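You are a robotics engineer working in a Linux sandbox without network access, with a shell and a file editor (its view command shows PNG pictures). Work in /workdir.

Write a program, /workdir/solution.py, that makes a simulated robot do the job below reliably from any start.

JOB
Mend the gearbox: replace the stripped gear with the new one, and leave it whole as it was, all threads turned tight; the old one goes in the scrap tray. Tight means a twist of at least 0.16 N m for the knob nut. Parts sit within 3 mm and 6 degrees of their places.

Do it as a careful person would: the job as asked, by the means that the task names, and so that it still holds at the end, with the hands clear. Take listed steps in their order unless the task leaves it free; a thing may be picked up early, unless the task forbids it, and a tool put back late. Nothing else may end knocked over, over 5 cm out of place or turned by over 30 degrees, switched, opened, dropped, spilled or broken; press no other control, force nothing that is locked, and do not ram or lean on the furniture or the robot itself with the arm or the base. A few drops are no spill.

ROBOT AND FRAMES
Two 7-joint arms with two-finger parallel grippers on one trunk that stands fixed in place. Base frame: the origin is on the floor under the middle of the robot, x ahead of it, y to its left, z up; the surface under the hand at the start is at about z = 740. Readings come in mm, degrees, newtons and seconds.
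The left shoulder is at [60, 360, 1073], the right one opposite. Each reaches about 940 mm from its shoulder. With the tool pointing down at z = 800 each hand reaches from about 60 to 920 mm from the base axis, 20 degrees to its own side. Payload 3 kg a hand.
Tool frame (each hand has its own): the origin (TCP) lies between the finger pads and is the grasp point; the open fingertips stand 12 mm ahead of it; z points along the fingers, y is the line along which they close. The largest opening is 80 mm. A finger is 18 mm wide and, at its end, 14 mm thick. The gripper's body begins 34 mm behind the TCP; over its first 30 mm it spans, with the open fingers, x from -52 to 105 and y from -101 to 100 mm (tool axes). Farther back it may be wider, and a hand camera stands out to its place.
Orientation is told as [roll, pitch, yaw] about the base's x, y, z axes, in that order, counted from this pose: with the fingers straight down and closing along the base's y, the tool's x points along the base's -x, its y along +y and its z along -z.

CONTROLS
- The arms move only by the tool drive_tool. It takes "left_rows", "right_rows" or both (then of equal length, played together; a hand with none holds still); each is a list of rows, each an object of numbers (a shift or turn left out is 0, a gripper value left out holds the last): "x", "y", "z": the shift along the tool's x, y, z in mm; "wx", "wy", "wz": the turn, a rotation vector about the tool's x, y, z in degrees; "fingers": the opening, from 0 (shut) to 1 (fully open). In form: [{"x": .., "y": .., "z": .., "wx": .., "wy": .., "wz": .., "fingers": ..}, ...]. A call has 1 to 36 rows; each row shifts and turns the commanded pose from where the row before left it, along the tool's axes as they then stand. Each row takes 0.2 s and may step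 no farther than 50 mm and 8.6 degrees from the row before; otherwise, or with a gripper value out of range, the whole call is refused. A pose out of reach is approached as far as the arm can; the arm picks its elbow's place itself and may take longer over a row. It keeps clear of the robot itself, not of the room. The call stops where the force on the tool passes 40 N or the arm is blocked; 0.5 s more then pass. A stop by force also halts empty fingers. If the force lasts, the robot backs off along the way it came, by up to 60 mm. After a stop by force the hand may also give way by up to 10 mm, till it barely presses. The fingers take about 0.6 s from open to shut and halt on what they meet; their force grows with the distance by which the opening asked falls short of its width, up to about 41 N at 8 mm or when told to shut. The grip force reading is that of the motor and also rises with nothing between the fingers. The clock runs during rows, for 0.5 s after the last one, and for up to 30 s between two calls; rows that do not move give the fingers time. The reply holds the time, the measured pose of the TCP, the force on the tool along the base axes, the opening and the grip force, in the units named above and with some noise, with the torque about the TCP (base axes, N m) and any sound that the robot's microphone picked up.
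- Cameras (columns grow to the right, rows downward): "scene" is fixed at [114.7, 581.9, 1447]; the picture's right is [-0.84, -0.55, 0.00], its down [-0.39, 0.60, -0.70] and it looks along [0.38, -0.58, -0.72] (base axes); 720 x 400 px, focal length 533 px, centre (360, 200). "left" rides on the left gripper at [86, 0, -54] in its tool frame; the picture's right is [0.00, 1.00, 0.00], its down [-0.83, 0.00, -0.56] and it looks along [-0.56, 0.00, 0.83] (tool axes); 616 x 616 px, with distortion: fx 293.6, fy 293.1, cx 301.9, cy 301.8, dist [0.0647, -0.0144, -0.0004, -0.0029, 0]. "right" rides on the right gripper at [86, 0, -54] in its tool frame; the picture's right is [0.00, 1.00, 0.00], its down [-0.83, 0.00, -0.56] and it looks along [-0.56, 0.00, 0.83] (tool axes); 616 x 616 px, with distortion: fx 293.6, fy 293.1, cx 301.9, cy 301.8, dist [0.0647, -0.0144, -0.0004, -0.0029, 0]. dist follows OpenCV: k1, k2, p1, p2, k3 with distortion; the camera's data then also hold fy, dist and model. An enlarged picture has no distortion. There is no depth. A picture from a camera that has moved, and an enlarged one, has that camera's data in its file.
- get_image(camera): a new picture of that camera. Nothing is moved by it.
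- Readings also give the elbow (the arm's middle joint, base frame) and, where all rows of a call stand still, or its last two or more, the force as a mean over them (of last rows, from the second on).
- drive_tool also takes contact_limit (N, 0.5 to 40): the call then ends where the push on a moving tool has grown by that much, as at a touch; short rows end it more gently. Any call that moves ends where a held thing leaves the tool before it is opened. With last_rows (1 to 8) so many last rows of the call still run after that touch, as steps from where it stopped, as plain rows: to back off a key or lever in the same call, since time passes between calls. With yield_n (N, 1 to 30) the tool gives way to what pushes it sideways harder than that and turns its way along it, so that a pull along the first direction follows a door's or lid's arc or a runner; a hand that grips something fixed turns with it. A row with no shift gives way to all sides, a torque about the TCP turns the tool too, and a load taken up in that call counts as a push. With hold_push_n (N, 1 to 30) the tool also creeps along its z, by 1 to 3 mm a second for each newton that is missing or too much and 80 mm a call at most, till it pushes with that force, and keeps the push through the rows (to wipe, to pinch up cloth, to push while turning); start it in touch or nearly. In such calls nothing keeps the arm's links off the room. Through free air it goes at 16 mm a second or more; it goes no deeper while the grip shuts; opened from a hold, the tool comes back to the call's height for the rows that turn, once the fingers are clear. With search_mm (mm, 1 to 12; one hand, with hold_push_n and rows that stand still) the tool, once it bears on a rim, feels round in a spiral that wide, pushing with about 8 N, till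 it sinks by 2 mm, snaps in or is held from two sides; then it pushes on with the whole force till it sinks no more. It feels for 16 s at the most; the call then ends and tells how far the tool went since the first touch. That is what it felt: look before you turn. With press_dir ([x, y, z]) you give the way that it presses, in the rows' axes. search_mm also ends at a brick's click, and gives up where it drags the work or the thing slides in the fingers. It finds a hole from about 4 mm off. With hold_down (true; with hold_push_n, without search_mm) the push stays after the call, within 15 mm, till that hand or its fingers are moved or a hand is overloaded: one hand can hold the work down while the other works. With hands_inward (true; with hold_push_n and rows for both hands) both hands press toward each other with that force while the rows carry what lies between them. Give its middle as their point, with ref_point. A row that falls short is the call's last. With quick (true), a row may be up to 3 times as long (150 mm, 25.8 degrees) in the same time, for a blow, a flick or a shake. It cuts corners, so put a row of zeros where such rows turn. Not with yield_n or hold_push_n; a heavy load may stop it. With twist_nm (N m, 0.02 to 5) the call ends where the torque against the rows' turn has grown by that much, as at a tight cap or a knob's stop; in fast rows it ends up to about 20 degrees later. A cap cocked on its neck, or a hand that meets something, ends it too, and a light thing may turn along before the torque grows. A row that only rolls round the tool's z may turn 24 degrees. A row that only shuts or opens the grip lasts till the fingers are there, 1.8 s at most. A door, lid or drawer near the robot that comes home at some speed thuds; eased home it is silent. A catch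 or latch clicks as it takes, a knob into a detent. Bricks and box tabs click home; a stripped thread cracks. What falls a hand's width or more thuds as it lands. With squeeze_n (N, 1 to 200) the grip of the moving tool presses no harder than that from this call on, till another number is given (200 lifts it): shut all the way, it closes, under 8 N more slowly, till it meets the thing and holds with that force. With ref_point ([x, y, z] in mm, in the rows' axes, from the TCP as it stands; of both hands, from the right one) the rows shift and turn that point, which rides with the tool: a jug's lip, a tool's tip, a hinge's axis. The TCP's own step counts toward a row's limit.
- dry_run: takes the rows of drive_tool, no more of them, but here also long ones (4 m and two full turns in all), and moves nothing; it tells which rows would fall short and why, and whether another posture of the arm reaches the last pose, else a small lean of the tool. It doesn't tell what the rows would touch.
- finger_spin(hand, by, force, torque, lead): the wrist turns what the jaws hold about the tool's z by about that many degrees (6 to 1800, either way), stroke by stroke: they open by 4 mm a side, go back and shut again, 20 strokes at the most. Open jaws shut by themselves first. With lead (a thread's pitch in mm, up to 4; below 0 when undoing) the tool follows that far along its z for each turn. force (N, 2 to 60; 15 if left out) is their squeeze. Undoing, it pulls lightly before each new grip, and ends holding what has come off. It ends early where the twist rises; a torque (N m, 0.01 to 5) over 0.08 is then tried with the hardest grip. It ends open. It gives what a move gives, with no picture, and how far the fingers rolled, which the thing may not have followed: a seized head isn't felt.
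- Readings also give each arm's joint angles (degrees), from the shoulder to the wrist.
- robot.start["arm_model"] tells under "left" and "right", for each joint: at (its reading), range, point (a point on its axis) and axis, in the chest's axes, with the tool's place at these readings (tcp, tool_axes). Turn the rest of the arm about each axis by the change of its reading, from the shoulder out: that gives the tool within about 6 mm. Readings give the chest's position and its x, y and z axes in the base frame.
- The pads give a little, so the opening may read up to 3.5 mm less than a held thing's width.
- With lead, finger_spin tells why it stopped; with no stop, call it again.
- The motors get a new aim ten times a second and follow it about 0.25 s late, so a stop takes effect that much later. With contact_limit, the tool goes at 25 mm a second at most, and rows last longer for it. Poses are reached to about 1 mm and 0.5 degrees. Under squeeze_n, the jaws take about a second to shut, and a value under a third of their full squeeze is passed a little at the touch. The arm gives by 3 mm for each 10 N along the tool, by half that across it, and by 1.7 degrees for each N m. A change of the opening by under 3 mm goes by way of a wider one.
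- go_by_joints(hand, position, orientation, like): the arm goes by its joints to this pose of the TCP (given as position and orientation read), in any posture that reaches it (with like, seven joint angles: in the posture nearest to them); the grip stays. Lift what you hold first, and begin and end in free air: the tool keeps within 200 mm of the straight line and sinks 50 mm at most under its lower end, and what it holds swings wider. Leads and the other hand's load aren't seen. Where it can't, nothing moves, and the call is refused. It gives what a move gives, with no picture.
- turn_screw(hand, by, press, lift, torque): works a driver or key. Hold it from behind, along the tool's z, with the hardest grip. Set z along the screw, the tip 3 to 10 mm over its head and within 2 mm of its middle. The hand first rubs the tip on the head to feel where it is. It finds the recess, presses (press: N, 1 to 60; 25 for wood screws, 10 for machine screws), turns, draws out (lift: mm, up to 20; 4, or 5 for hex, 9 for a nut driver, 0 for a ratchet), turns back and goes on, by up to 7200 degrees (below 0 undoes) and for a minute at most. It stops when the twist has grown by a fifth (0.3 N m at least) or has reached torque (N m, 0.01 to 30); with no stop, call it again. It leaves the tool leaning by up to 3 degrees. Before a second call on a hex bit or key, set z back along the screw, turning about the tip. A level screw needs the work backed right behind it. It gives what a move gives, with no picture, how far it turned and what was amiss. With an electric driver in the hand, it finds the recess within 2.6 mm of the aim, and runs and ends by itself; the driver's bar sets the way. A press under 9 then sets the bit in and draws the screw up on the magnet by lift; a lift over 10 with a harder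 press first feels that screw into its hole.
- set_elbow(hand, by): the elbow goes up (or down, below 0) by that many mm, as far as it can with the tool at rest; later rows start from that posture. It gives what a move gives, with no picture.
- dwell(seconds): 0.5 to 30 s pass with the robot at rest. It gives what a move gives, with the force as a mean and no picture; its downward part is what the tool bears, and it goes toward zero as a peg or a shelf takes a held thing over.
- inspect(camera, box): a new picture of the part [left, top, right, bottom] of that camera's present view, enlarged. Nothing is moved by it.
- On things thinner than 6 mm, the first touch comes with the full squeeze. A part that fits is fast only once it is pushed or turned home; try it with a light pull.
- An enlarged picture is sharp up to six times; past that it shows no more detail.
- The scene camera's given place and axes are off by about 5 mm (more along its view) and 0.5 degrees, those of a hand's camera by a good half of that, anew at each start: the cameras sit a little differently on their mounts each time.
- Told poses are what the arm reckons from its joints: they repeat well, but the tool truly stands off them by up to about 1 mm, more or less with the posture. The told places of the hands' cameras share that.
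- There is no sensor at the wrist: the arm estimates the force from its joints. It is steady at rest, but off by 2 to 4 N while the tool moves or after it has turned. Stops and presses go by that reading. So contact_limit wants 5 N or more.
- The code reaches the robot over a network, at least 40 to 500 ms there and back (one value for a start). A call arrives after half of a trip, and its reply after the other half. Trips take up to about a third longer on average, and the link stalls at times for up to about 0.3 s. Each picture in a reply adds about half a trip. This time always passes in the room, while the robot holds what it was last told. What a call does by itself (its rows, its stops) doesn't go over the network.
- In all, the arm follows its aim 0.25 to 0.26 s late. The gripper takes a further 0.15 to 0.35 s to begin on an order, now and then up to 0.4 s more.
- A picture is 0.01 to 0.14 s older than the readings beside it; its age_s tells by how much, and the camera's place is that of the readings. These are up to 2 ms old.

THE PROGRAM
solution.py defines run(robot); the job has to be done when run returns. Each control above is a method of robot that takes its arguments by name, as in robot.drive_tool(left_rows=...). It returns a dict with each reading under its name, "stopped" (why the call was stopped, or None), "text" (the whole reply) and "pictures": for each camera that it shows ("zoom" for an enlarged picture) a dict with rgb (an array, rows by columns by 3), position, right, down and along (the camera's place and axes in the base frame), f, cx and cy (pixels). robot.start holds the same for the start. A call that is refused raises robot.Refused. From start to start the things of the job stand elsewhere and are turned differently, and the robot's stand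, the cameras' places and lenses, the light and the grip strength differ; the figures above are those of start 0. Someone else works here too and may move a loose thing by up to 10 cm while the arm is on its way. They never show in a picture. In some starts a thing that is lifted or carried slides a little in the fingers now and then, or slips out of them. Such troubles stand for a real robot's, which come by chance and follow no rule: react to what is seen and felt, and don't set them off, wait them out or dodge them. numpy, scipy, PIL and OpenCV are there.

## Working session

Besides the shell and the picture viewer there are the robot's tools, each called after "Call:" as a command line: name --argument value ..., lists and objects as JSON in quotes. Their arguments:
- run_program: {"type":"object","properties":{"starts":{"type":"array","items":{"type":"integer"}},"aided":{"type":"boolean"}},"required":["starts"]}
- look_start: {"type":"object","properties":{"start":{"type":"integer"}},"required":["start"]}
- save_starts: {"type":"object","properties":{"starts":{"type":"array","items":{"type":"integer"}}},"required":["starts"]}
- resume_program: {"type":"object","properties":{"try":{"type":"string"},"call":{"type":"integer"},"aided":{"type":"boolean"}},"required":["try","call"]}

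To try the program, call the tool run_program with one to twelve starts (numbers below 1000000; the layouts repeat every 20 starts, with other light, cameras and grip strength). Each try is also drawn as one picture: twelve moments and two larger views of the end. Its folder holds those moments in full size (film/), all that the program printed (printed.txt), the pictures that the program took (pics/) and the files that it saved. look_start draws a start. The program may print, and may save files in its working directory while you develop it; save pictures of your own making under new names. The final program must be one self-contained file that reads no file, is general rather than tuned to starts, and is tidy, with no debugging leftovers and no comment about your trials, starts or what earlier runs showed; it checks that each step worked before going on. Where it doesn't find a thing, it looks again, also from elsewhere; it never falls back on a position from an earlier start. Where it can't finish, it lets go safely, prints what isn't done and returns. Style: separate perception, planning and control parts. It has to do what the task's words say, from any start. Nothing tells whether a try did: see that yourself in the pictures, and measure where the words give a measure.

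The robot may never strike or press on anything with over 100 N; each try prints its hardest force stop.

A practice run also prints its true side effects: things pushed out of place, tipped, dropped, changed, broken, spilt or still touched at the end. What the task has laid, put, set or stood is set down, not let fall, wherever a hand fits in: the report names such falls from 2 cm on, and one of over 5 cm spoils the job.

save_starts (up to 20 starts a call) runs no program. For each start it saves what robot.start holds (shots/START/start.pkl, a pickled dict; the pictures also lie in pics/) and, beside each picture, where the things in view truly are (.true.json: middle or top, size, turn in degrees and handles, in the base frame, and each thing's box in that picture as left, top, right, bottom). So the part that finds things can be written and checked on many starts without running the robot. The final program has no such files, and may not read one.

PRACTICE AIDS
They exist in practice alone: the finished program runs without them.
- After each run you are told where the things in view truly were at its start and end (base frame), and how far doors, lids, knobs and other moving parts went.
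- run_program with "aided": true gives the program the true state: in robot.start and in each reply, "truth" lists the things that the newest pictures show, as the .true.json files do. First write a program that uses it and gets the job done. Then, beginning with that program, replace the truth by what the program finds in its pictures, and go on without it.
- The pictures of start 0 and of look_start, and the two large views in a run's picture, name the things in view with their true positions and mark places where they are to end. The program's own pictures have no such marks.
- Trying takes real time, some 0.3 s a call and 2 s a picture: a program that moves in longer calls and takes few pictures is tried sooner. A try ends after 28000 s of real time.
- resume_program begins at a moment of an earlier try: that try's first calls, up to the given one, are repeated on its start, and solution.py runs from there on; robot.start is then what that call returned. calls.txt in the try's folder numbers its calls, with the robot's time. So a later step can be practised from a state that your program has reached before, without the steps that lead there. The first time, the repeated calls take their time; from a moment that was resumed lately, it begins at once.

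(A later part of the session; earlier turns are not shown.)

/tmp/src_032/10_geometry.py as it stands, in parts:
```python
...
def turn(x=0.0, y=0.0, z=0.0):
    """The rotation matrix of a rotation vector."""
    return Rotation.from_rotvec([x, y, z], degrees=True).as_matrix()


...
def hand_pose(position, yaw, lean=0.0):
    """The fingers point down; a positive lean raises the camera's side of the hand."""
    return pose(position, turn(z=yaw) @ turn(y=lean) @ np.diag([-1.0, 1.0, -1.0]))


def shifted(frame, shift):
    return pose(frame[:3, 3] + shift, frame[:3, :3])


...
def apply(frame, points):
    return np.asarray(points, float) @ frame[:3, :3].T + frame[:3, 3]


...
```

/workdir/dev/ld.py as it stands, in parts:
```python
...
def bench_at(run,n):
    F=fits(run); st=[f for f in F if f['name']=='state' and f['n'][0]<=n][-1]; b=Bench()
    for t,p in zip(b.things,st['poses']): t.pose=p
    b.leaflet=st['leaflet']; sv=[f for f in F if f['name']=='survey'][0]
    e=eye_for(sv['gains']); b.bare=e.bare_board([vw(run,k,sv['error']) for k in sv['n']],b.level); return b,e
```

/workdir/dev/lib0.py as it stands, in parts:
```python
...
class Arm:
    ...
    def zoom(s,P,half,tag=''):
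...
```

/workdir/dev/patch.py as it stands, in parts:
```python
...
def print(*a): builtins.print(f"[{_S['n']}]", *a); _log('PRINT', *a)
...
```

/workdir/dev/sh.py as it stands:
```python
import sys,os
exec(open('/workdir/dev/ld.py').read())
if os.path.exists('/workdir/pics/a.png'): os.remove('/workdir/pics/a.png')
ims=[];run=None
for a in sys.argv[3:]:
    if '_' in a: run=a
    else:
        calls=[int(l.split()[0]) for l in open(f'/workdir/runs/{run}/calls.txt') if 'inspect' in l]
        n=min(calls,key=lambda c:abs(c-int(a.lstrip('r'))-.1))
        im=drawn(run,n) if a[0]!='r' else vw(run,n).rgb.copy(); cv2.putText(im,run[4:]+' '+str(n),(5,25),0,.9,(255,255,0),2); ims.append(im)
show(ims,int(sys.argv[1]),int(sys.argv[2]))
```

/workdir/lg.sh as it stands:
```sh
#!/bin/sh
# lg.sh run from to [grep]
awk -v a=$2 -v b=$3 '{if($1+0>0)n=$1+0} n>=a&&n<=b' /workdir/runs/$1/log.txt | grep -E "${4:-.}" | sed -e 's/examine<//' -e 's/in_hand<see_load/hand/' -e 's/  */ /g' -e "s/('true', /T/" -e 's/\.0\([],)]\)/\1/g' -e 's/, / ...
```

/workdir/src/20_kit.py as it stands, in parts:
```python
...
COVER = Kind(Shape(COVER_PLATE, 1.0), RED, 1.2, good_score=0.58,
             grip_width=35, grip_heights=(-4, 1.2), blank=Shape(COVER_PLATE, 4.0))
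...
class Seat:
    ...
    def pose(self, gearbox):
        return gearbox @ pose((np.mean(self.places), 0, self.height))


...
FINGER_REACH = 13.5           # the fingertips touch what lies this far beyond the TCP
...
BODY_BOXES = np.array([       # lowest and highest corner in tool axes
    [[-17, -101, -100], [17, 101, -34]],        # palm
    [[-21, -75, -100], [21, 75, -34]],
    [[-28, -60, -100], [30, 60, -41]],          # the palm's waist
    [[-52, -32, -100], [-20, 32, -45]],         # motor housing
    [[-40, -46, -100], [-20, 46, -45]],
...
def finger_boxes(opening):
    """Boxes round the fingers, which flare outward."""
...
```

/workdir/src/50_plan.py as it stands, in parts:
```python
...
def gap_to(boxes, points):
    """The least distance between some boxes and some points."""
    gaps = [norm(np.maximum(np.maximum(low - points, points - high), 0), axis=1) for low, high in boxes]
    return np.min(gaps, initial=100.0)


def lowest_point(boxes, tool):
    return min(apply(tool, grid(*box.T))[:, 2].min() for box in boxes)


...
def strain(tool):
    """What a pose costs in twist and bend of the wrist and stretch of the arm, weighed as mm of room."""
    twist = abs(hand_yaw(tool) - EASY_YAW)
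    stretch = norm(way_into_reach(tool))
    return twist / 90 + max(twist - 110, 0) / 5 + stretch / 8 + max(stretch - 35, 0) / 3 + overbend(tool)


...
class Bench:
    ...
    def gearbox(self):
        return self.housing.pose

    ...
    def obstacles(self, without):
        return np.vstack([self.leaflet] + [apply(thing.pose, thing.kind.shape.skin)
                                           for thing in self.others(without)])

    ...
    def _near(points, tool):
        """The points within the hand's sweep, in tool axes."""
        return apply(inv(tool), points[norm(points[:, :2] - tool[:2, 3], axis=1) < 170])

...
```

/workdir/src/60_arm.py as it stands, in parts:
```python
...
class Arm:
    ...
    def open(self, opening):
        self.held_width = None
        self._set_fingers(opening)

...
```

Call:
resume_program --try "033_start63" --call 176 --aided true

```text
start 63: the program ran to its end; ended at 431 s after 43 calls; force stops 0; side effects: none; picture: runs/038_start63/film.png
truly, at the start (base frame, mm): blue gear middle [463.0, 124.0, 789.0], turned -90.0 degrees; new gear middle [378.0, 214.0, 759.0], turned 122.0 degrees; orange gear middle [463.0, 64.0, 812.0], turned -90.0 degrees; gearbox cover middle [463.0, 100.0, 813.0], turned -90.0 degrees; knob nut middle [463.0, 180.0, 824.0], turned -90.0 degrees; knob nut middle [463.0, 20.0, 824.0], turned -90.0 degrees; stripped gear middle [463.0, 95.0, 799.0], turned -90.0 degrees; scrap tray top [478.0, -135.0, 754.0], turned -90.0 degrees; scrap tray middle [478.0, -135.0, 763.0], turned -90.0 degrees; gearbox leaflet middle [705.0, 72.0, 873.0], turned -87.0 degrees; gearbox base middle [463.0, 100.0, 786.0], turned -90.0 degrees; gearbox repair board middle [428.0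, 100.0, 751.0], turned -90.0 degrees
truly, at the end (base frame, mm): blue gear middle [463.0, 124.0, 789.0], turned -90.0 degrees; new gear middle [378.0, 214.0, 759.0], turned 122.0 degrees; orange gear middle [463.0, 64.0, 812.0], turned -90.0 degrees; gearbox cover middle [416.0, 106.0, 758.0], turned -90.0 degrees; knob nut middle [464.0, 265.0, 758.0], turned -69.0 degrees; knob nut middle [388.0, -35.0, 758.0], turned -70.0 degrees; stripped gear middle [463.0, 95.0, 799.0], turned -89.0 degrees; scrap tray top [478.0, -135.0, 754.0], turned -90.0 degrees; gearbox base middle [463.0, 100.0, 786.0], turned -90.0 degrees; gearbox repair board middle [428.0, 100.0, 751.0], turned -90.0 degrees; gearbox leaflet middle [705.0, 72.0, 873.0], turned -87.0 degrees; black patch lead middle [548.0, -643.0, 743.0]; black patch plug middle [649.0, -598.0, 746.0], turned -90.0 degrees; scrap tray middle [478.0, -135.0, 763.0], turned -90.0 degrees
[40] Stopped: the hand has no room to take the cover. Not done: take off the cover; take out the orange gear; lay the stripped gear in the scrap tray; fit the new gear; put the orange gear back; put the cover back; screw the first knob nut tight; screw the second knob nut tight; check the finished work.
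```

```bash
cd /workdir; W=170 ./lg.sh 038_start63 0 43 'ANY|drag|hover'; python dev/sh.py 2 500 038_start63 r38 r40
```

```text
20 ANY COVER [420.25,105.66,760.11] y-89.8 t41.5 s0.91 cpu10.9 [([419,106,764],-90,42)]
21 go<travel<_hover_over [418.2,105.2,910.5] [0,32.2,-180] F [0.8,3.1,-0.5] Tz -0.12 w 0.0 g 26.4 
22 go<travel<_hover_over [417.6,105.4,809.5] [-0.3,32,180] F [1.6,2.5,1.3] Tz -0.19 w 0.0 g 25.5 
23 FIT see<_hover_over COVER [420.08,106.21,761.08] y-89.9 t42.0 s0.76 T[419,106,764],-90,42)
24 feel_to<_drag_out<take [418,105.7,782.5] [0.2,32,-179.6] F [-0.8,-1.8,1.3] Tz 0.21 w 0.0 g 25.6 
25 feel_to<_drag_out<take [418,105.6,778.8] [0.2,32,-179.6] F [-0.7,0.7,-0.8] Tz 0.06 w 0.0 g 25.8 
26 feel_to<_drag_out<take [257.7,105.4,776.1] [0,31.9,179.9] F [1.3,1.8,-2.7] Tz -0.2 w 0.0 g 26.0 
27 go<rise<_drag_out [257.2,105.3,807.8] [0,31.8,180] F [2.2,2,-1.2] Tz -0.14 w 0.0 g 25.6 
32 go<travel<_hover_over [413.6,105.1,959.9] [-0.1,31.9,179] F [1.3,3.9,-1.8] Tz -0.28 w 0.0 g 31.8 
33 go<travel<_hover_over [414.4,105.8,802.9] [0,32.1,179.2] F [1.4,1.7,-0.5] Tz -0.18 w 0.0 g 32.1 
34 FIT see<_hover_over COVER [412.27,105.68,752.73] y-90.1 t1.4 s0.35 T[416,106,758],-90,17)Traceback (most recent call last):
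  File "/workdir/dev/sh.py", line 10, in <module>
    im=drawn(run,n) if a[0]!='r' else vw(run,n).rgb.copy(); cv2.putText(im,run[4:]+' '+str(n),(5,25),0,.9,(255,255,0),2); ims.append(im)
                                      ~~^^^^^^^
  File "<string>", line 28, in vw
IndexError: list index out of range
```

View /workdir/pics/a.png

```text
The path /workdir/pics/a.png does not exist. Please provide a valid path.
```

```bash
cd /workdir; W=170 ./lg.sh 038_start63 27 43 'FIT'; python - <<'EOF'
import glob,cv2,numpy as np
f=sorted(glob.glob('runs/038_start63/pics/*zoom.png'))
cv2.imwrite('pics/a.png',np.hstack([cv2.resize(cv2.imread(x),(480,480)) for x in (f[-3],f[-1])]))
EOF
```

```text
31 FIT spot<_search_round COVER [414.92,105.65,753.18] y-90.9 t0.0 s0.58 T[416,106,758],-90,17)
34 FIT see<_hover_over COVER [412.27,105.68,752.73] y-90.1 t1.4 s0.35 T[416,106,758],-90,17)
40 FIT spot<_search_round COVER [414.74,103.74,748.89] y-89.5 t0.0 s0.70 T[416,106,758],-90,17)
```

View /workdir/pics/a.png

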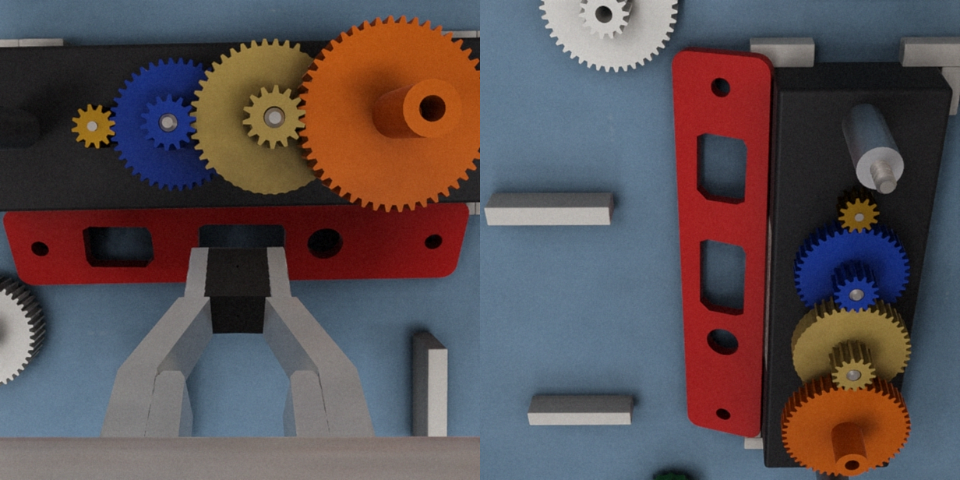

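```bash
cd /workdir; python - <<'EOF'
exec(open('dev/ld.py').read())
b,e=bench_at('033_start63',180); print(b.gearbox[:3,3],b.rails.pose[:3,3])
for c,t in (((419,106,762.5),42),((416,106,756.3),17),((412,106,750.8),0),((402,106,750.8),0),((399,106,757),-18)):
    R=turn(z=-90)@turn(x=t); b.cover.pose=P=pose(np.array(c)-R@COVER.shape.middle,R)
    out=[]
    for yaw in (-90,90):
        for lean in (-32,-24,-16,-8,0,8,16,24,32):
            hand=hand_pose((-25.5,0,0),yaw,lean); tip=apply(hand,(0,0,FINGER_REACH)); 
            hand=shifted(hand,(0,-tip[1],0.5-lowest_point(finger_boxes(0),hand))); tool=P@hand
            near=b._near(b.obstacles(b.cover),tool)
            out.append(f"{lean}:{gap_to(finger_boxes(27),near):.0f}/{gap_to(BODY_BOXES,near):.0f}/{lowest_point(BODY_BOXES,tool)-b.level:.0f}/s{strain(tool):.0f}")
        out.append('||')
    print(t,*out)
EOF
```

```text
[462.39 100.24 749.66] [347.03  80.   749.01]
42 -32:5/11/58/s1 -24:5/17/53/s10 -16:5/22/43/s21 -8:4/20/32/s36 0:4/9/20/s49 8:6/0/10/s61 16:7/0/0/s72 24:9/0/-9/s82 32:10/0/-19/s95 || -32:10/0/-76/s95 -24:9/0/-63/s82 -16:7/0/-49/s72 -8:6/0/-34/s61 0:4/0/-18/s49 8:4/8/1/s36 16:5/21/19/s21 24:5/17/38/s10 32:5/11/56/s1 ||
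17 -32:1/0/40/s1 -24:1/0/53/s1 -16:1/2/54/s1 -8:1/7/50/s1 0:1/12/44/s9 8:2/21/37/s20 16:3/16/28/s35 24:5/7/18/s49 32:7/0/9/s60 || -32:7/0/-35/s60 -24:5/0/-19/s49 -16:3/8/-2/s35 -8:2/17/14/s20 0:1/13/31/s9 8:1/7/49/s1 16:1/2/54/s1 24:1/0/53/s1 32:1/0/50/s1 ||
0 -32:0/0/-3/s1 -24:0/0/14/s1 -16:2/0/30/s1 -8:3/0/45/s1 0:5/0/47/s1 8:5/5/45/s1 16:6/13/42/s8 24:6/19/35/s19 32:7/15/26/s34 || -32:7/8/-3/s34 -24:6/18/14/s19 -16:6/15/30/s8 -8:5/7/45/s1 0:5/0/47/s1 8:3/0/45/s1 16:2/0/42/s1 24:0/0/35/s1 32:0/0/26/s1 ||
0 -32:3/0/-3/s1 -24:9/0/14/s1 -16:11/0/30/s1 -8:13/0/45/s1 0:15/3/47/s1 8:15/12/45/s1 16:15/21/42/s9 24:16/20/35/s21 32:15/15/26/s37 || -32:15/14/-3/s37 -24:16/20/14/s21 -16:15/22/30/s9 -8:15/12/45/s1 0:15/2/47/s1 8:13/0/45/s1 16:11/0/42/s1 24:9/0/35/s1 32:3/0/26/s1 ||
-18 -32:0/0/-36/s1 -24:0/0/-20/s1 -16:5/0/-4/s1 -8:10/0/13/s1 0:15/0/29/s1 8:17/1/48/s1 16:18/8/55/s1 24:17/17/54/s1 32:17/24/51/s7 || -32:17/26/43/s7 -24:17/17/54/s1 -16:18/6/55/s1 -8:17/0/50/s1 0:15/0/44/s1 8:10/0/36/s1 16:5/0/27/s1 24:0/0/18/s1 32:0/0/8/s1 ||
```

```bash
cd /workdir && wc -l src/*.py && cat build.sh && ls && ls runs 2>/dev/null | tail -5
```

```text
   30 src/00_head.py
  225 src/10_geometry.py
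  152 src/20_kit.py
  205 src/30_fit.py
  265 src/40_eye.py
  351 src/50_plan.py
  130 src/60_arm.py
  546 src/70_job.py
 1904 total
#!/bin/sh
# build.sh [extra files]: concatenates src (and extras) into solution.py
cd /workdir; cat src/*.py "$@" > solution.py; python -c "
import os,time;os.chdir('/tmp');t=time.time();exec(open('/workdir/solution.py').read());print('ok',round(time.time()-t,1))"; wc -l solution.py
build.sh
dev
f.sh
lg.sh
mont.py
pics
pk.py
runs
shots
solution.py
src
start0
summ.py
034_start72
035_start72
036_start72
037_start72
038_start63
```

```bash
cd /workdir && cat src/70_job.py
```

```text
# ======================================================================================
# Skills: looking, taking, putting and screwing, each with its check
# ======================================================================================

HIGH = 1080.0
RIGHT_REST = hand_pose((400, -480, HIGH), 0.0)
OVERVIEWS = [hand_pose((x, y, HIGH), 0.0) for x, y in ((400, 100), (430, 380), (480, -120), (560, 120))]
HOVER = 32.0                  # over a grasp, for the look before it
STROKE = 190.0                # of the wrist between two grips on a nut
STROKE_LEAD = STROKE / 360 * THREAD_PITCH
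SPINNING_GRIP = NUT.grip_width - 3.5
SPINNING_GAP = NUT.grip_width + 12
TIGHT = 0.25                  # N m; the margin over the job's 0.16 covers the reading's noise
TIGHTENING_SQUEEZE = 38.0     # N; the fingers slip on the knob before they can harm the thread
TRIAL_TURNS = (9.0,) * 5      # short turns, in each of which the twist is measured


class Mechanic:
    def __init__(self, robot):
        self.arm, self.idle_arm = Arm(robot, "left"), Arm(robot, "right")
        self.eye = Eye(robot, self.arm)
        self.bench = Bench()
        self.load = None          # the thing in the hand
        self.grip = None          # its pose in the tool's axes

    # ---- getting about

    def travel(self, target, opening=None):
        """Up, across and down, clear of all that is known to stand on the table."""
        if self.arm.is_contorted:
            self.arm.unwind(HIGH)
        widest = max(self.arm.opening, opening or 0)
        height = self.bench.travel_height(self.arm.pose, target, widest, self.load, self.grip)
        self.arm.go(at_height(self.arm.pose, height))
        self.arm.go(at_height(target, height), opening)
        self.arm.go(target)

    def rise(self, height):
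        self.arm.go(shifted(self.arm.pose, UP * height))

    # ---- looking

    def find_gearbox(self):
        """Finds the gearbox by its cover, and measures it and the camera's mount by its nuts."""
        for arm, rest in ((self.idle_arm, RIGHT_REST), (self.arm, OVERVIEWS[0])):
            arm.go(at_height(arm.pose, max(arm.pose[2, 3], HIGH)))
            arm.go(rest)
        for overview in OVERVIEWS:
            self.arm.go(overview)
            view = self.eye.wide_view()
            cover = self.eye.spot(COVER, view, TABLE_HEIGHT + BOARD_THICKNESS + COVER_SEAT.height)
            if cover is not None:
                break
        else:
            raise Trouble("the gearbox was not found")
        self.bench.note_gearbox(shifted(cover, -UP * COVER_SEAT.height))
        self.eye.balance_colours(view, self.bench.gearbox)
        first, second = self.eye.calibrate(self._sight_nuts(), np.ptp(COVER_SEAT.places))
        foot = (first + second) / 2 - UP * (NUT_SEATS[0].height + NUT.shape.height)
        self.bench.note_gearbox(level_pose(foot, heading(second - first)))

    def _sight_nuts(self):
        sightings = []
        for viewpoint in self.bench.calibration_poses():
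            self.arm.go(viewpoint)
            for index, nut in enumerate(self.bench.nuts):
                for reach in (10, 40):
                    found, view = self.eye.examine(NUT, [nut.pose], reach, LEVEL)
                    if found is not None:
                        sightings.append((view, index, apply(found, UP * NUT.shape.height)))
                        break
        self.arm.go(self.bench.lookout(self.bench.gearbox[:3, 3], 180))
        if min(sum(index == wanted for _, index, _ in sightings) for wanted in (0, 1)) < 3:
            raise Trouble("the knob nuts were not seen on the gearbox")
        return sightings

    def survey(self):
        """Finds the other things, the bare parts of the board and the leaflet."""
        bench, views = self.bench, []
        for district in bench.districts():
            self.travel(bench.lookout(district))
            views.append(self.eye.wide_view())
            for thing in (bench.new_gear, bench.tray, bench.rails):
                if thing.pose is None:
                    thing.pose = self.eye.spot(thing.kind, views[-1], bench.level, 2)
        bench.bare = self.eye.bare_board(views, bench.level)
        foot = self.eye.leaflet_foot(views, bench.gearbox)
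        if foot is not None:
            bench.note_leaflet(foot)
        for thing in (bench.new_gear, bench.tray):
            if thing.pose is None:
                self.seek(thing)

    def see(self, thing, reach=4.0, freedom=FREE):
        """Tells whether a thing is where it was last seen, and notes its exact pose."""
        covers = [(self.load.kind.shape, self.arm.pose @ self.grip)] if self.load else []
        found, _ = self.eye.examine(thing.kind, [thing.pose], reach, freedom, covers)
        if found is not None:
            thing.pose = found
        return found is not None

    def seek(self, thing):
        """Looks for a thing, first round its last place and then all over the board."""
        last_place = [] if thing.pose is None else [thing.pose[:3, 3]]
        for places in (last_place, self.bench.districts()):
            found = self._search_round(places, thing)
            if found is not None:
                thing.pose, thing.astray = found, False
                return
        raise Trouble(f"the {thing.name} was not found")

    def _search_round(self, places, thing):
        """Looks round some places for a thing that stands on the board, then for one that lies anyhow."""
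        bench, kind, patches = self.bench, thing.kind, []
        twins = [other.pose for other in bench.others(thing) if other.kind.shape is kind.shape]
        for place in places:
            views = []
            for lookout in bench.lookouts_round(place, 210):
                self.travel(lookout, None if self.load else FULL_OPENING)
                views.append(self.eye.wide_view())
                found = self.eye.spot(kind, views[-1], bench.level, taken=twins)
                if found is not None and bench.stands_on_board(kind, found):
                    return found
            if kind.blank:
                patches += self.eye.patches(kind, views, bench.level, twins)[:5]
        patches.sort(key=lambda patch: bench.is_far_from_board(patch[0]))
        for middle, long_axis in patches[:3 * len(places)]:
            views = []
            for lookout in bench.lookouts_round(middle, 160):
                self.travel(lookout)
                views.append(self.eye.close_view([middle], kind.shape.radius + 25))
            found = self.eye.make_out(kind, middle, long_axis, views)
            if found is not None and all(distance(found, twin) > 8 for twin in twins):
                return found
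        return None

    def see_load(self):
        """Measures how the load now sits in the fingers."""
        found = self.eye.in_hand(self.load.kind, self.arm.pose @ self.grip)
        if found is None:
            raise Mishap("it does not sit properly in the fingers")
        self.load.pose = found
        self.grip = inv(self.arm.pose) @ found

    def measure_seat(self, thing):
        """The exact pose of a part's seat, or None; the gearbox has some play in its brackets."""
        seat, gearbox = thing.seat, self.bench.gearbox
        covers = [(other.kind.shape, other.pose) for other in self.bench.others(thing, self.bench.housing)
                  if other.kind.teeth and flat_distance(other.pose, gearbox) < 50]
        pins = []
        for place in seat.places:
            guess, views = gearbox @ pose((place, 0, seat.height)), []
            for viewpoint in self.bench.pin_viewpoints(guess[:3, 3]):
                self.travel(viewpoint)
                views.append(self.eye.pin_view(seat.pin, guess))
            pins.append(self.eye.locate_pin(seat.pin, guess, views, covers))
            if pins[-1] is None:
                return None
        yaw = heading(pins[1] - pins[0]) if len(pins) > 1 else self.bench.mesh.get(seat, 0.0)
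        middle = np.mean(pins, 0)
        return level_pose((*middle[:2], (middle[2] + seat.pose(gearbox)[2, 3]) / 2), yaw)

    # ---- taking

    def persist(self, name, step, *things):
        """Does a step; after a mishap it empties the hand and begins again."""
        for _ in range(7):
            try:
                self.empty_hand()
                step(*things)
                return
            except Mishap as mishap:
                print(f"Trying again to {name}: {mishap}.")
        raise Trouble(f"all tries to {name} have failed")

    def empty_hand(self):
        """Sets the load down on the board; if it has slipped out, expects it underneath."""
        if self.load is None:
            return
        if self.arm.held_width is None:
            below = at_height(self.arm.pose @ self.grip, self.bench.level)
            self.load.pose = level_pose(below[:3, 3], yaw_of(below))
        else:
            tool = self.bench.righting(self.load, self.grip)
            if tool is None:
                raise Trouble(f"there is no free place for the {self.load.name}")
            self.travel(shifted(tool, UP * 30))
            self.arm.feel_to(tool, 3.0, 6.0)
            self.load.pose = self.arm.pose @ self.grip
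        self.load.astray = True
        self._let_go()

    def take(self, thing):
        """Ends holding a thing by its top; one that cannot be held so is first freed or stood up."""
        ways = [(self.bench.grasp, working_opening(thing.kind)), (self.bench.girth_grasp, girth_opening(thing.kind))]
        self.bench.bumps.clear()
        for _ in range(16):
            if thing.astray:
                self.seek(thing)
            for plan, opening in ways:
                grasp = plan(thing)
                if grasp is not None:
                    break
            else:
                self._drag_out(thing)
                continue
            if not self._hover_over(thing, grasp, opening):
                continue
            if self.bench.is_on_stud(thing):
                self.unscrew(thing)
                return
            if self._close_on(thing, plan, opening):
                self._lift(thing)
                if plan == self.bench.grasp:
                    return
                self.empty_hand()
        raise Trouble(f"the {thing.name} could not be taken")

    def _hover_over(self, thing, tool, opening):
        """Goes over a thing, and tells whether it still lies there."""
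        expected = thing.pose
        try:
            self.travel(shifted(tool, UP * HOVER), opening)
        except Mishap:
            self.bench.bumps.append(tool)
            return False
        thing.astray = not self.see(thing)
        return not thing.astray and distance(thing.pose, expected) < 3

    def _drag_out(self, thing):
        """Sets the fingertips lightly on a hemmed-in part and slides it into the open."""
        tool, shift = self.bench.dragging(thing)
        if not self._hover_over(thing, tool, 0.0):
            return
        if self.arm.feel_to(shifted(tool, 5 * UP), 5.0, 10.0):
            self.arm.feel_to(tool, 1.0, 10.0)
        if distance(self.arm.pose, tool) < 4:
            self.arm.feel_to(shifted(tool, shift), 5.0, 14.0)
        else:
            self.bench.bumps.append(tool)
        self.rise(HOVER)
        thing.pose, thing.astray = pose((*self.arm.pose[:2, 3], self.bench.level)), True

    def _close_on(self, thing, plan, opening):
        """Goes down round a thing and grips it, unless it has been moved meanwhile."""
        expected, grasp = thing.pose, plan(thing)
        if grasp is None:
            grasp = shifted(self.arm.pose, -UP * HOVER)
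        if norm(turn_between(self.arm.pose, grasp)) > 5:
            self.travel(shifted(grasp, UP * HOVER))
        if not self.arm.feel_to(grasp, 5.0, 10.0):
            self.bench.bumps.append(grasp)
        elif self.see(thing) and distance(thing.pose, expected) < 2.5:
            self.arm.settle(at_height(shifted(grasp, thing.pose[:3, 3] - expected[:3, 3]), grasp[2, 3]), 0.5)
            self.arm.close()
            if self.arm.held_width and self.arm.opening < opening - 10:
                self.load, self.grip = thing, inv(self.arm.pose) @ thing.pose
                self.bench.note_mesh(thing)
                return True
            self.arm.open(opening)
        self.arm.go(shifted(grasp, UP * HOVER))
        return False

    def _lift(self, thing):
        """Draws the load straight up; if it binds, it is eased by a slight twist."""
        goal = shifted(self.arm.pose, UP * 26)
        for twist in (0, 2, -2):
            if self.arm.feel_to(turned(goal, turn(z=twist if thing.kind.teeth else 0)), 5.0, 10.0):
                self.see_load()
                return
        self._let_go()
        raise Mishap("it does not come free")

    # ---- putting

    def _let_go(self):
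        self.load = None
        self.arm.open(min(self.arm.opening + 18, FULL_OPENING))
        self.rise(HOVER)

    def _plan_placing(self, places):
        tool = self.bench.placing(self.load, self.grip, places)
        if tool is None:
            raise Mishap("held like this, the hand has no room to put it down")
        return tool

    def _lower_onto(self, place):
        """Lowers the load from just over a place, and tells whether it has come to stand there."""
        self.see_load()
        hinge = unspun(self.load.pose)[:3, :3].T
        tool = shifted(turned(self.arm.pose, hinge, self.load.pose[:3, 3]), place[:3, 3] - self.load.pose[:3, 3])
        overhang = max(self.bench.level + 1.8 - lowest_point(finger_boxes(self.arm.opening), tool), 0.0)
        tool = shifted(tool, UP * overhang)
        for _ in range(2):
            self.arm.feel_to(shifted(tool, -0.6 * UP), 3.0, 6.0)
            if self.arm.pose[2, 3] - tool[2, 3] < 2.5:
                break
        self.see_load()
        return self.load.pose[2, 3] - place[2, 3] < 3 + overhang

    def park(self, thing):
        """Takes a part off the gearbox and sets it down beside it."""
        self.take(thing)
        places = self.bench.parking_places(thing)
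        for _ in range(3):
            tool = self._plan_placing(places)
            place = tool @ self.grip
            self.travel(shifted(tool, UP * 22))
            if self._lower_onto(place):
                self._let_go()
                thing.astray = not self.see(thing)
                return
            places = [entry for entry in places if distance(entry[1], place) > 60]
        raise Trouble(f"there is no free place for the {thing.name}")

    def scrap(self, gear):
        """Takes a gear and lays it in the scrap tray, unless it has tumbled in out of the fingers' reach."""
        bench = self.bench
        if gear.astray:
            self.seek(gear)
        if bench.is_in_tray(gear) and bench.grasp(gear) is None:
            return
        self.take(gear)
        for _ in range(5):
            expected = bench.tray.pose
            tool = self._plan_placing(bench.tray_places())
            place = tool @ self.grip
            self.travel(shifted(tool, UP * 36))
            if not self.see(bench.tray, 6.0, LEVEL):
                self.seek(bench.tray)
            elif flat_distance(bench.tray.pose, expected) < 5 and self._lower_onto(place):
                self._let_go()
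                self.check_scrapped(gear)
                return
        raise Trouble(f"the {gear.name} could not be laid in the tray")

    def check_scrapped(self, gear):
        for thing, freedom in ((self.bench.tray, LEVEL), (gear, FREE)):
            if not self.see(thing, 6.0, freedom):
                self.seek(thing)
        if not self.bench.is_in_tray(gear):
            raise Mishap("it does not lie in the tray")

    def _bring_over_seat(self, thing):
        """Takes a part and carries it to just over its pins; returns the measured seat."""
        seat = None if thing.astray else self.measure_seat(thing)
        self.take(thing)
        seat = self.measure_seat(thing) if seat is None else seat
        if seat is None:
            raise Trouble(f"the place for the {thing.name} was not seen in the gearbox")
        tool = self._plan_placing([(0.0, seat)])
        if thing.kind is NUT:
            tool = turned(tool, turn(z=EASY_YAW + STROKE / 2 - hand_yaw(tool)), seat[:3, 3])
        self.travel(shifted(tool, UP * (thing.seat.pin.height + 13)))
        return seat

    def _align(self, goal):
        """Brings the load to a pose by sight, coming down on it in ever smaller steps."""
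        for height, tolerance in ((4.0, 0.3), (1.0, 0.3), (0.5, 0.35), (0.0, 0.45), (0.0, 0.55), (0.0, 0.7)):
            self.see_load()
            now = unspun(self.load.pose) if self.load.kind.teeth else self.load.pose
            wanted = pose(goal[:3, 3]) if self.load.kind.teeth else goal
            ends = [(-self.load.kind.shape.radius, 0, 0), (self.load.kind.shape.radius, 0, 0)]
            miss = np.abs(apply(now, ends) - apply(wanted, ends)).max(0)
            if norm(miss[:2]) < tolerance and miss[2] < 1.8 and tilt_of(now) < 1.2:
                return
            tool = shifted(wanted, UP * height) @ inv(now) @ self.arm.pose
            self.arm.follow(poses_between(self.arm.pose, tool, 4.0, 2.0), rests=1, contact_limit=10)

    def fit(self, thing):
        """Slides a gear or the cover down over its pins, and lets go only once it is seated."""
        seat = self._bring_over_seat(thing)
        entry = thing.seat.pin.height + 2.0
        for offset in [(0.0, 0.0)] * 2 + list(circle(0.9, corners=6)):
            self._align(shifted(seat, (*offset, entry)))
            if self._push_home(seat):
                self._let_go()
                thing.astray = not self.see(thing)
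                if thing.astray or not self.bench.is_seated(thing):
                    raise Mishap("it has not stayed on its seat")
                return
            self.arm.feel_to(shifted(self.arm.pose, UP * (seat[2, 3] + entry + 6 - thing.pose[2, 3])), 5.0, 15.0)
        raise Mishap("it does not slide onto its seat")

    def _push_home(self, seat):
        """Presses the load lightly down; where it catches on a pin or a tooth, wiggles it."""
        thing, stalls = self.load, 0
        gap = thing.pose[2, 3] - seat[2, 3]
        while stalls < 2:
            self.arm.feel_to(shifted(self.arm.pose, -UP * (gap + 0.7)), 2.2, 6.0)
            self.see_load()
            before, gap = gap, thing.pose[2, 3] - seat[2, 3]
            if gap < 1.6:
                return True
            stalls += before - gap < 1.5
            self.arm.follow(wiggle(self.arm.pose, thing.pose[:3, 3], thing.kind.shape.radius, min(gap, 2.5)))
            self.see_load()
            gap = thing.pose[2, 3] - seat[2, 3]
        return False

    # ---- screwing

    def _aim_at(self, nut, yaw):
        """Looks at a nut on its stud, and gives the pose that grips it on its axis."""
        if not self.see(nut, 3.0, LEVEL):
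            raise Mishap("it is no longer on its stud")
        return hand_pose(nut.pose[:3, 3] + UP * (NUT.grip_heights[0] + FINGER_REACH), yaw)

    def _rise_of(self, nut):
        return nut.pose[2, 3] - nut.seat.pose(self.bench.gearbox)[2, 3]

    def unscrew(self, nut):
        """Turns a nut off its stud, and ends holding it."""
        yaw = EASY_YAW - STROKE / 2
        nut.pose = pose(nut.pose[:3, 3])
        hold = self._aim_at(nut, yaw)
        needed = (THREAD_LENGTH - max(self._rise_of(nut) - 1, 0)) / STROKE_LEAD
        self.arm.go(shifted(hold, UP * HOVER), SPINNING_GAP)
        if not self.arm.feel_to(hold, 5.0, 10.0):
            raise Mishap("the fingers met something on the way down")
        for stroke in range(1, int(needed) + 9):
            self.arm.roll(-STROKE, 0 if stroke == 1 else SPINNING_GRIP, -STROKE_LEAD, start=self._aim_at(nut, yaw))
            nut.pose = shifted(nut.pose, UP * STROKE_LEAD)
            if stroke > needed and self._comes_free(nut):
                return
            self.arm.roll(STROKE, SPINNING_GAP)
        raise Trouble("a knob nut does not come off its stud")

    def _comes_free(self, nut):
        """Lifts the gripped nut a little; it is free if the cover under it stays down."""
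        cover, hold = self.bench.cover, self.arm.pose
        end = (nut.seat.places[0], 0, 0)
        if not self.see(cover):
            raise Trouble("the cover was not seen under the knob nut")
        before = cover.pose
        self.arm.follow(poses_between(hold, shifted(hold, UP * 4.5), 1.6, 2.0), rests=1)
        free = (self.arm.pose[2, 3] - hold[2, 3] > 2.5 and self.see(cover)
                and apply(cover.pose, end)[2] - apply(before, end)[2] < 1.5)
        cover.pose = before
        if free:
            self.load, self.grip = nut, inv(hold) @ nut.pose
            self.arm.close()
            self._lift(nut)
        else:
            self.arm.follow(poses_between(self.arm.pose, shifted(self.arm.pose, -UP * 4.5), 1.6, 2.0))
        return free

    def screw_on(self, nut):
        """Starts a nut on its stud, runs it down and turns it tight."""
        yaw = EASY_YAW + STROKE / 2
        self._start_thread(nut)
        for stroke in range(18):
            hold = self._aim_at(nut, yaw)
            nearly_down = (stroke + 2) * STROKE_LEAD > THREAD_LENGTH
            if self._rise_of(nut) < STROKE_LEAD * (2 if nearly_down else 1):
                self._tighten(nut, yaw)
                return
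            if stroke > 3 and self._rise_of(nut) > THREAD_LENGTH - 1:
                break
            self.arm.roll(STROKE, SPINNING_GRIP, STROKE_LEAD, start=hold)
            self.arm.roll(hand_yaw(self.arm.pose) - yaw, SPINNING_GAP)
        raise Mishap("its thread has not caught")

    def _start_thread(self, nut):
        """Sets the nut on the stud's end and gives it a first turn under a light push."""
        seat = self._bring_over_seat(nut)
        self._align(shifted(seat, UP * (nut.seat.pin.height + 2.0)))
        start = shifted(self.arm.pose, UP * (seat[2, 3] + THREAD_LENGTH - 1.0 - nut.pose[2, 3]))
        first_turn = [shifted(turned(start, turn(z=-angle), nut.pose[:3, 3]), -UP * angle / 180)
                      for angle in np.arange(0, 130, ROW_TWIST)]
        self.arm.follow(poses_between(self.arm.pose, start, 1.5, 2.0) + first_turn)
        self.load, self.arm.held_width = None, None
        nut.pose = pose(seat[:3, 3] + UP * THREAD_LENGTH)
        self.arm.open(SPINNING_GAP)
        self.arm.go(self._aim_at(nut, EASY_YAW + STROKE / 2))

    def _tighten(self, nut, yaw):
        """Turns slowly until the twist rises; the nut is tight once two short turns both measure so."""
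        for _ in range(10):
            self.arm.roll(STROKE - sum(TRIAL_TURNS), 0, STROKE_LEAD / 2, 6.0, self._aim_at(nut, yaw),
                          twist_nm=1.2 * TIGHT, squeeze_n=TIGHTENING_SQUEEZE)
            twist = sorted(self.arm.measure_twist(angle, TIGHTENING_SQUEEZE, SPINNING_GAP) for angle in TRIAL_TURNS)[-2]
            if twist >= TIGHT and self.see(nut, 3.0, LEVEL) and self.bench.is_seated(nut):
                print(f"A knob nut is tight: it bears at least {twist:.2f} N m.")
                self.rise(HOVER)
                return
            self.arm.roll(hand_yaw(self.arm.pose) - yaw, SPINNING_GAP)
        raise Trouble("a knob nut does not get tight")

    # ---- ending

    def check_work(self):
        bench = self.bench
        self.travel(bench.lookout(bench.tray.pose[:3, 3], 130), FULL_OPENING)
        try:
            self.check_scrapped(bench.old_gear)
        except Mishap:
            self.scrap(bench.old_gear)
        self.travel(bench.lookout(bench.gearbox[:3, 3], 170), FULL_OPENING)
        for thing in (bench.cover, *bench.nuts):
            if not (self.see(thing) and bench.is_seated(thing)):
                raise Trouble(f"the {thing.name} was not seen in its place")

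    def withdraw(self):
        """Sets down what is still in the hand, and takes the hand clear."""
        try:
            self.empty_hand()
        except Mishap:
            self.empty_hand()
        self.arm.open(min(self.arm.opening + 12, FULL_OPENING))
        self.arm.go(at_height(self.arm.pose, HIGH - 40))


# ======================================================================================
# The job
# ======================================================================================

def run(robot):
    mechanic = Mechanic(robot)
    bench = mechanic.bench
    steps = [
        ("find the gearbox", mechanic.find_gearbox),
        ("find the new gear and the scrap tray", mechanic.survey),
        ("take off the first knob nut", mechanic.park, bench.nuts[0]),
        ("take off the second knob nut", mechanic.park, bench.nuts[1]),
        ("take off the cover", mechanic.park, bench.cover),
        ("take out the orange gear", mechanic.park, bench.orange_gear),
        ("lay the stripped gear in the scrap tray", mechanic.scrap, bench.old_gear),
        ("fit the new gear", mechanic.fit, bench.new_gear),
        ("put the orange gear back", mechanic.fit, bench.orange_gear),
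        ("put the cover back", mechanic.fit, bench.cover),
        ("screw the first knob nut tight", mechanic.screw_on, bench.nuts[0]),
        ("screw the second knob nut tight", mechanic.screw_on, bench.nuts[1]),
        ("check the finished work", mechanic.check_work),
    ]
    try:
        while steps:
            mechanic.persist(*steps[0])
            del steps[0]
        print("The gearbox is mended, and the stripped gear lies in the scrap tray.")
    except (Trouble, robot.Refused) as trouble:
        print(f"Stopped: {trouble}. Not done: {'; '.join(name for name, *_ in steps)}.")
    try:
        mechanic.withdraw()
    except (Trouble, Mishap, robot.Refused) as trouble:
        print(f"The hand could not be taken clear: {trouble}.")
```

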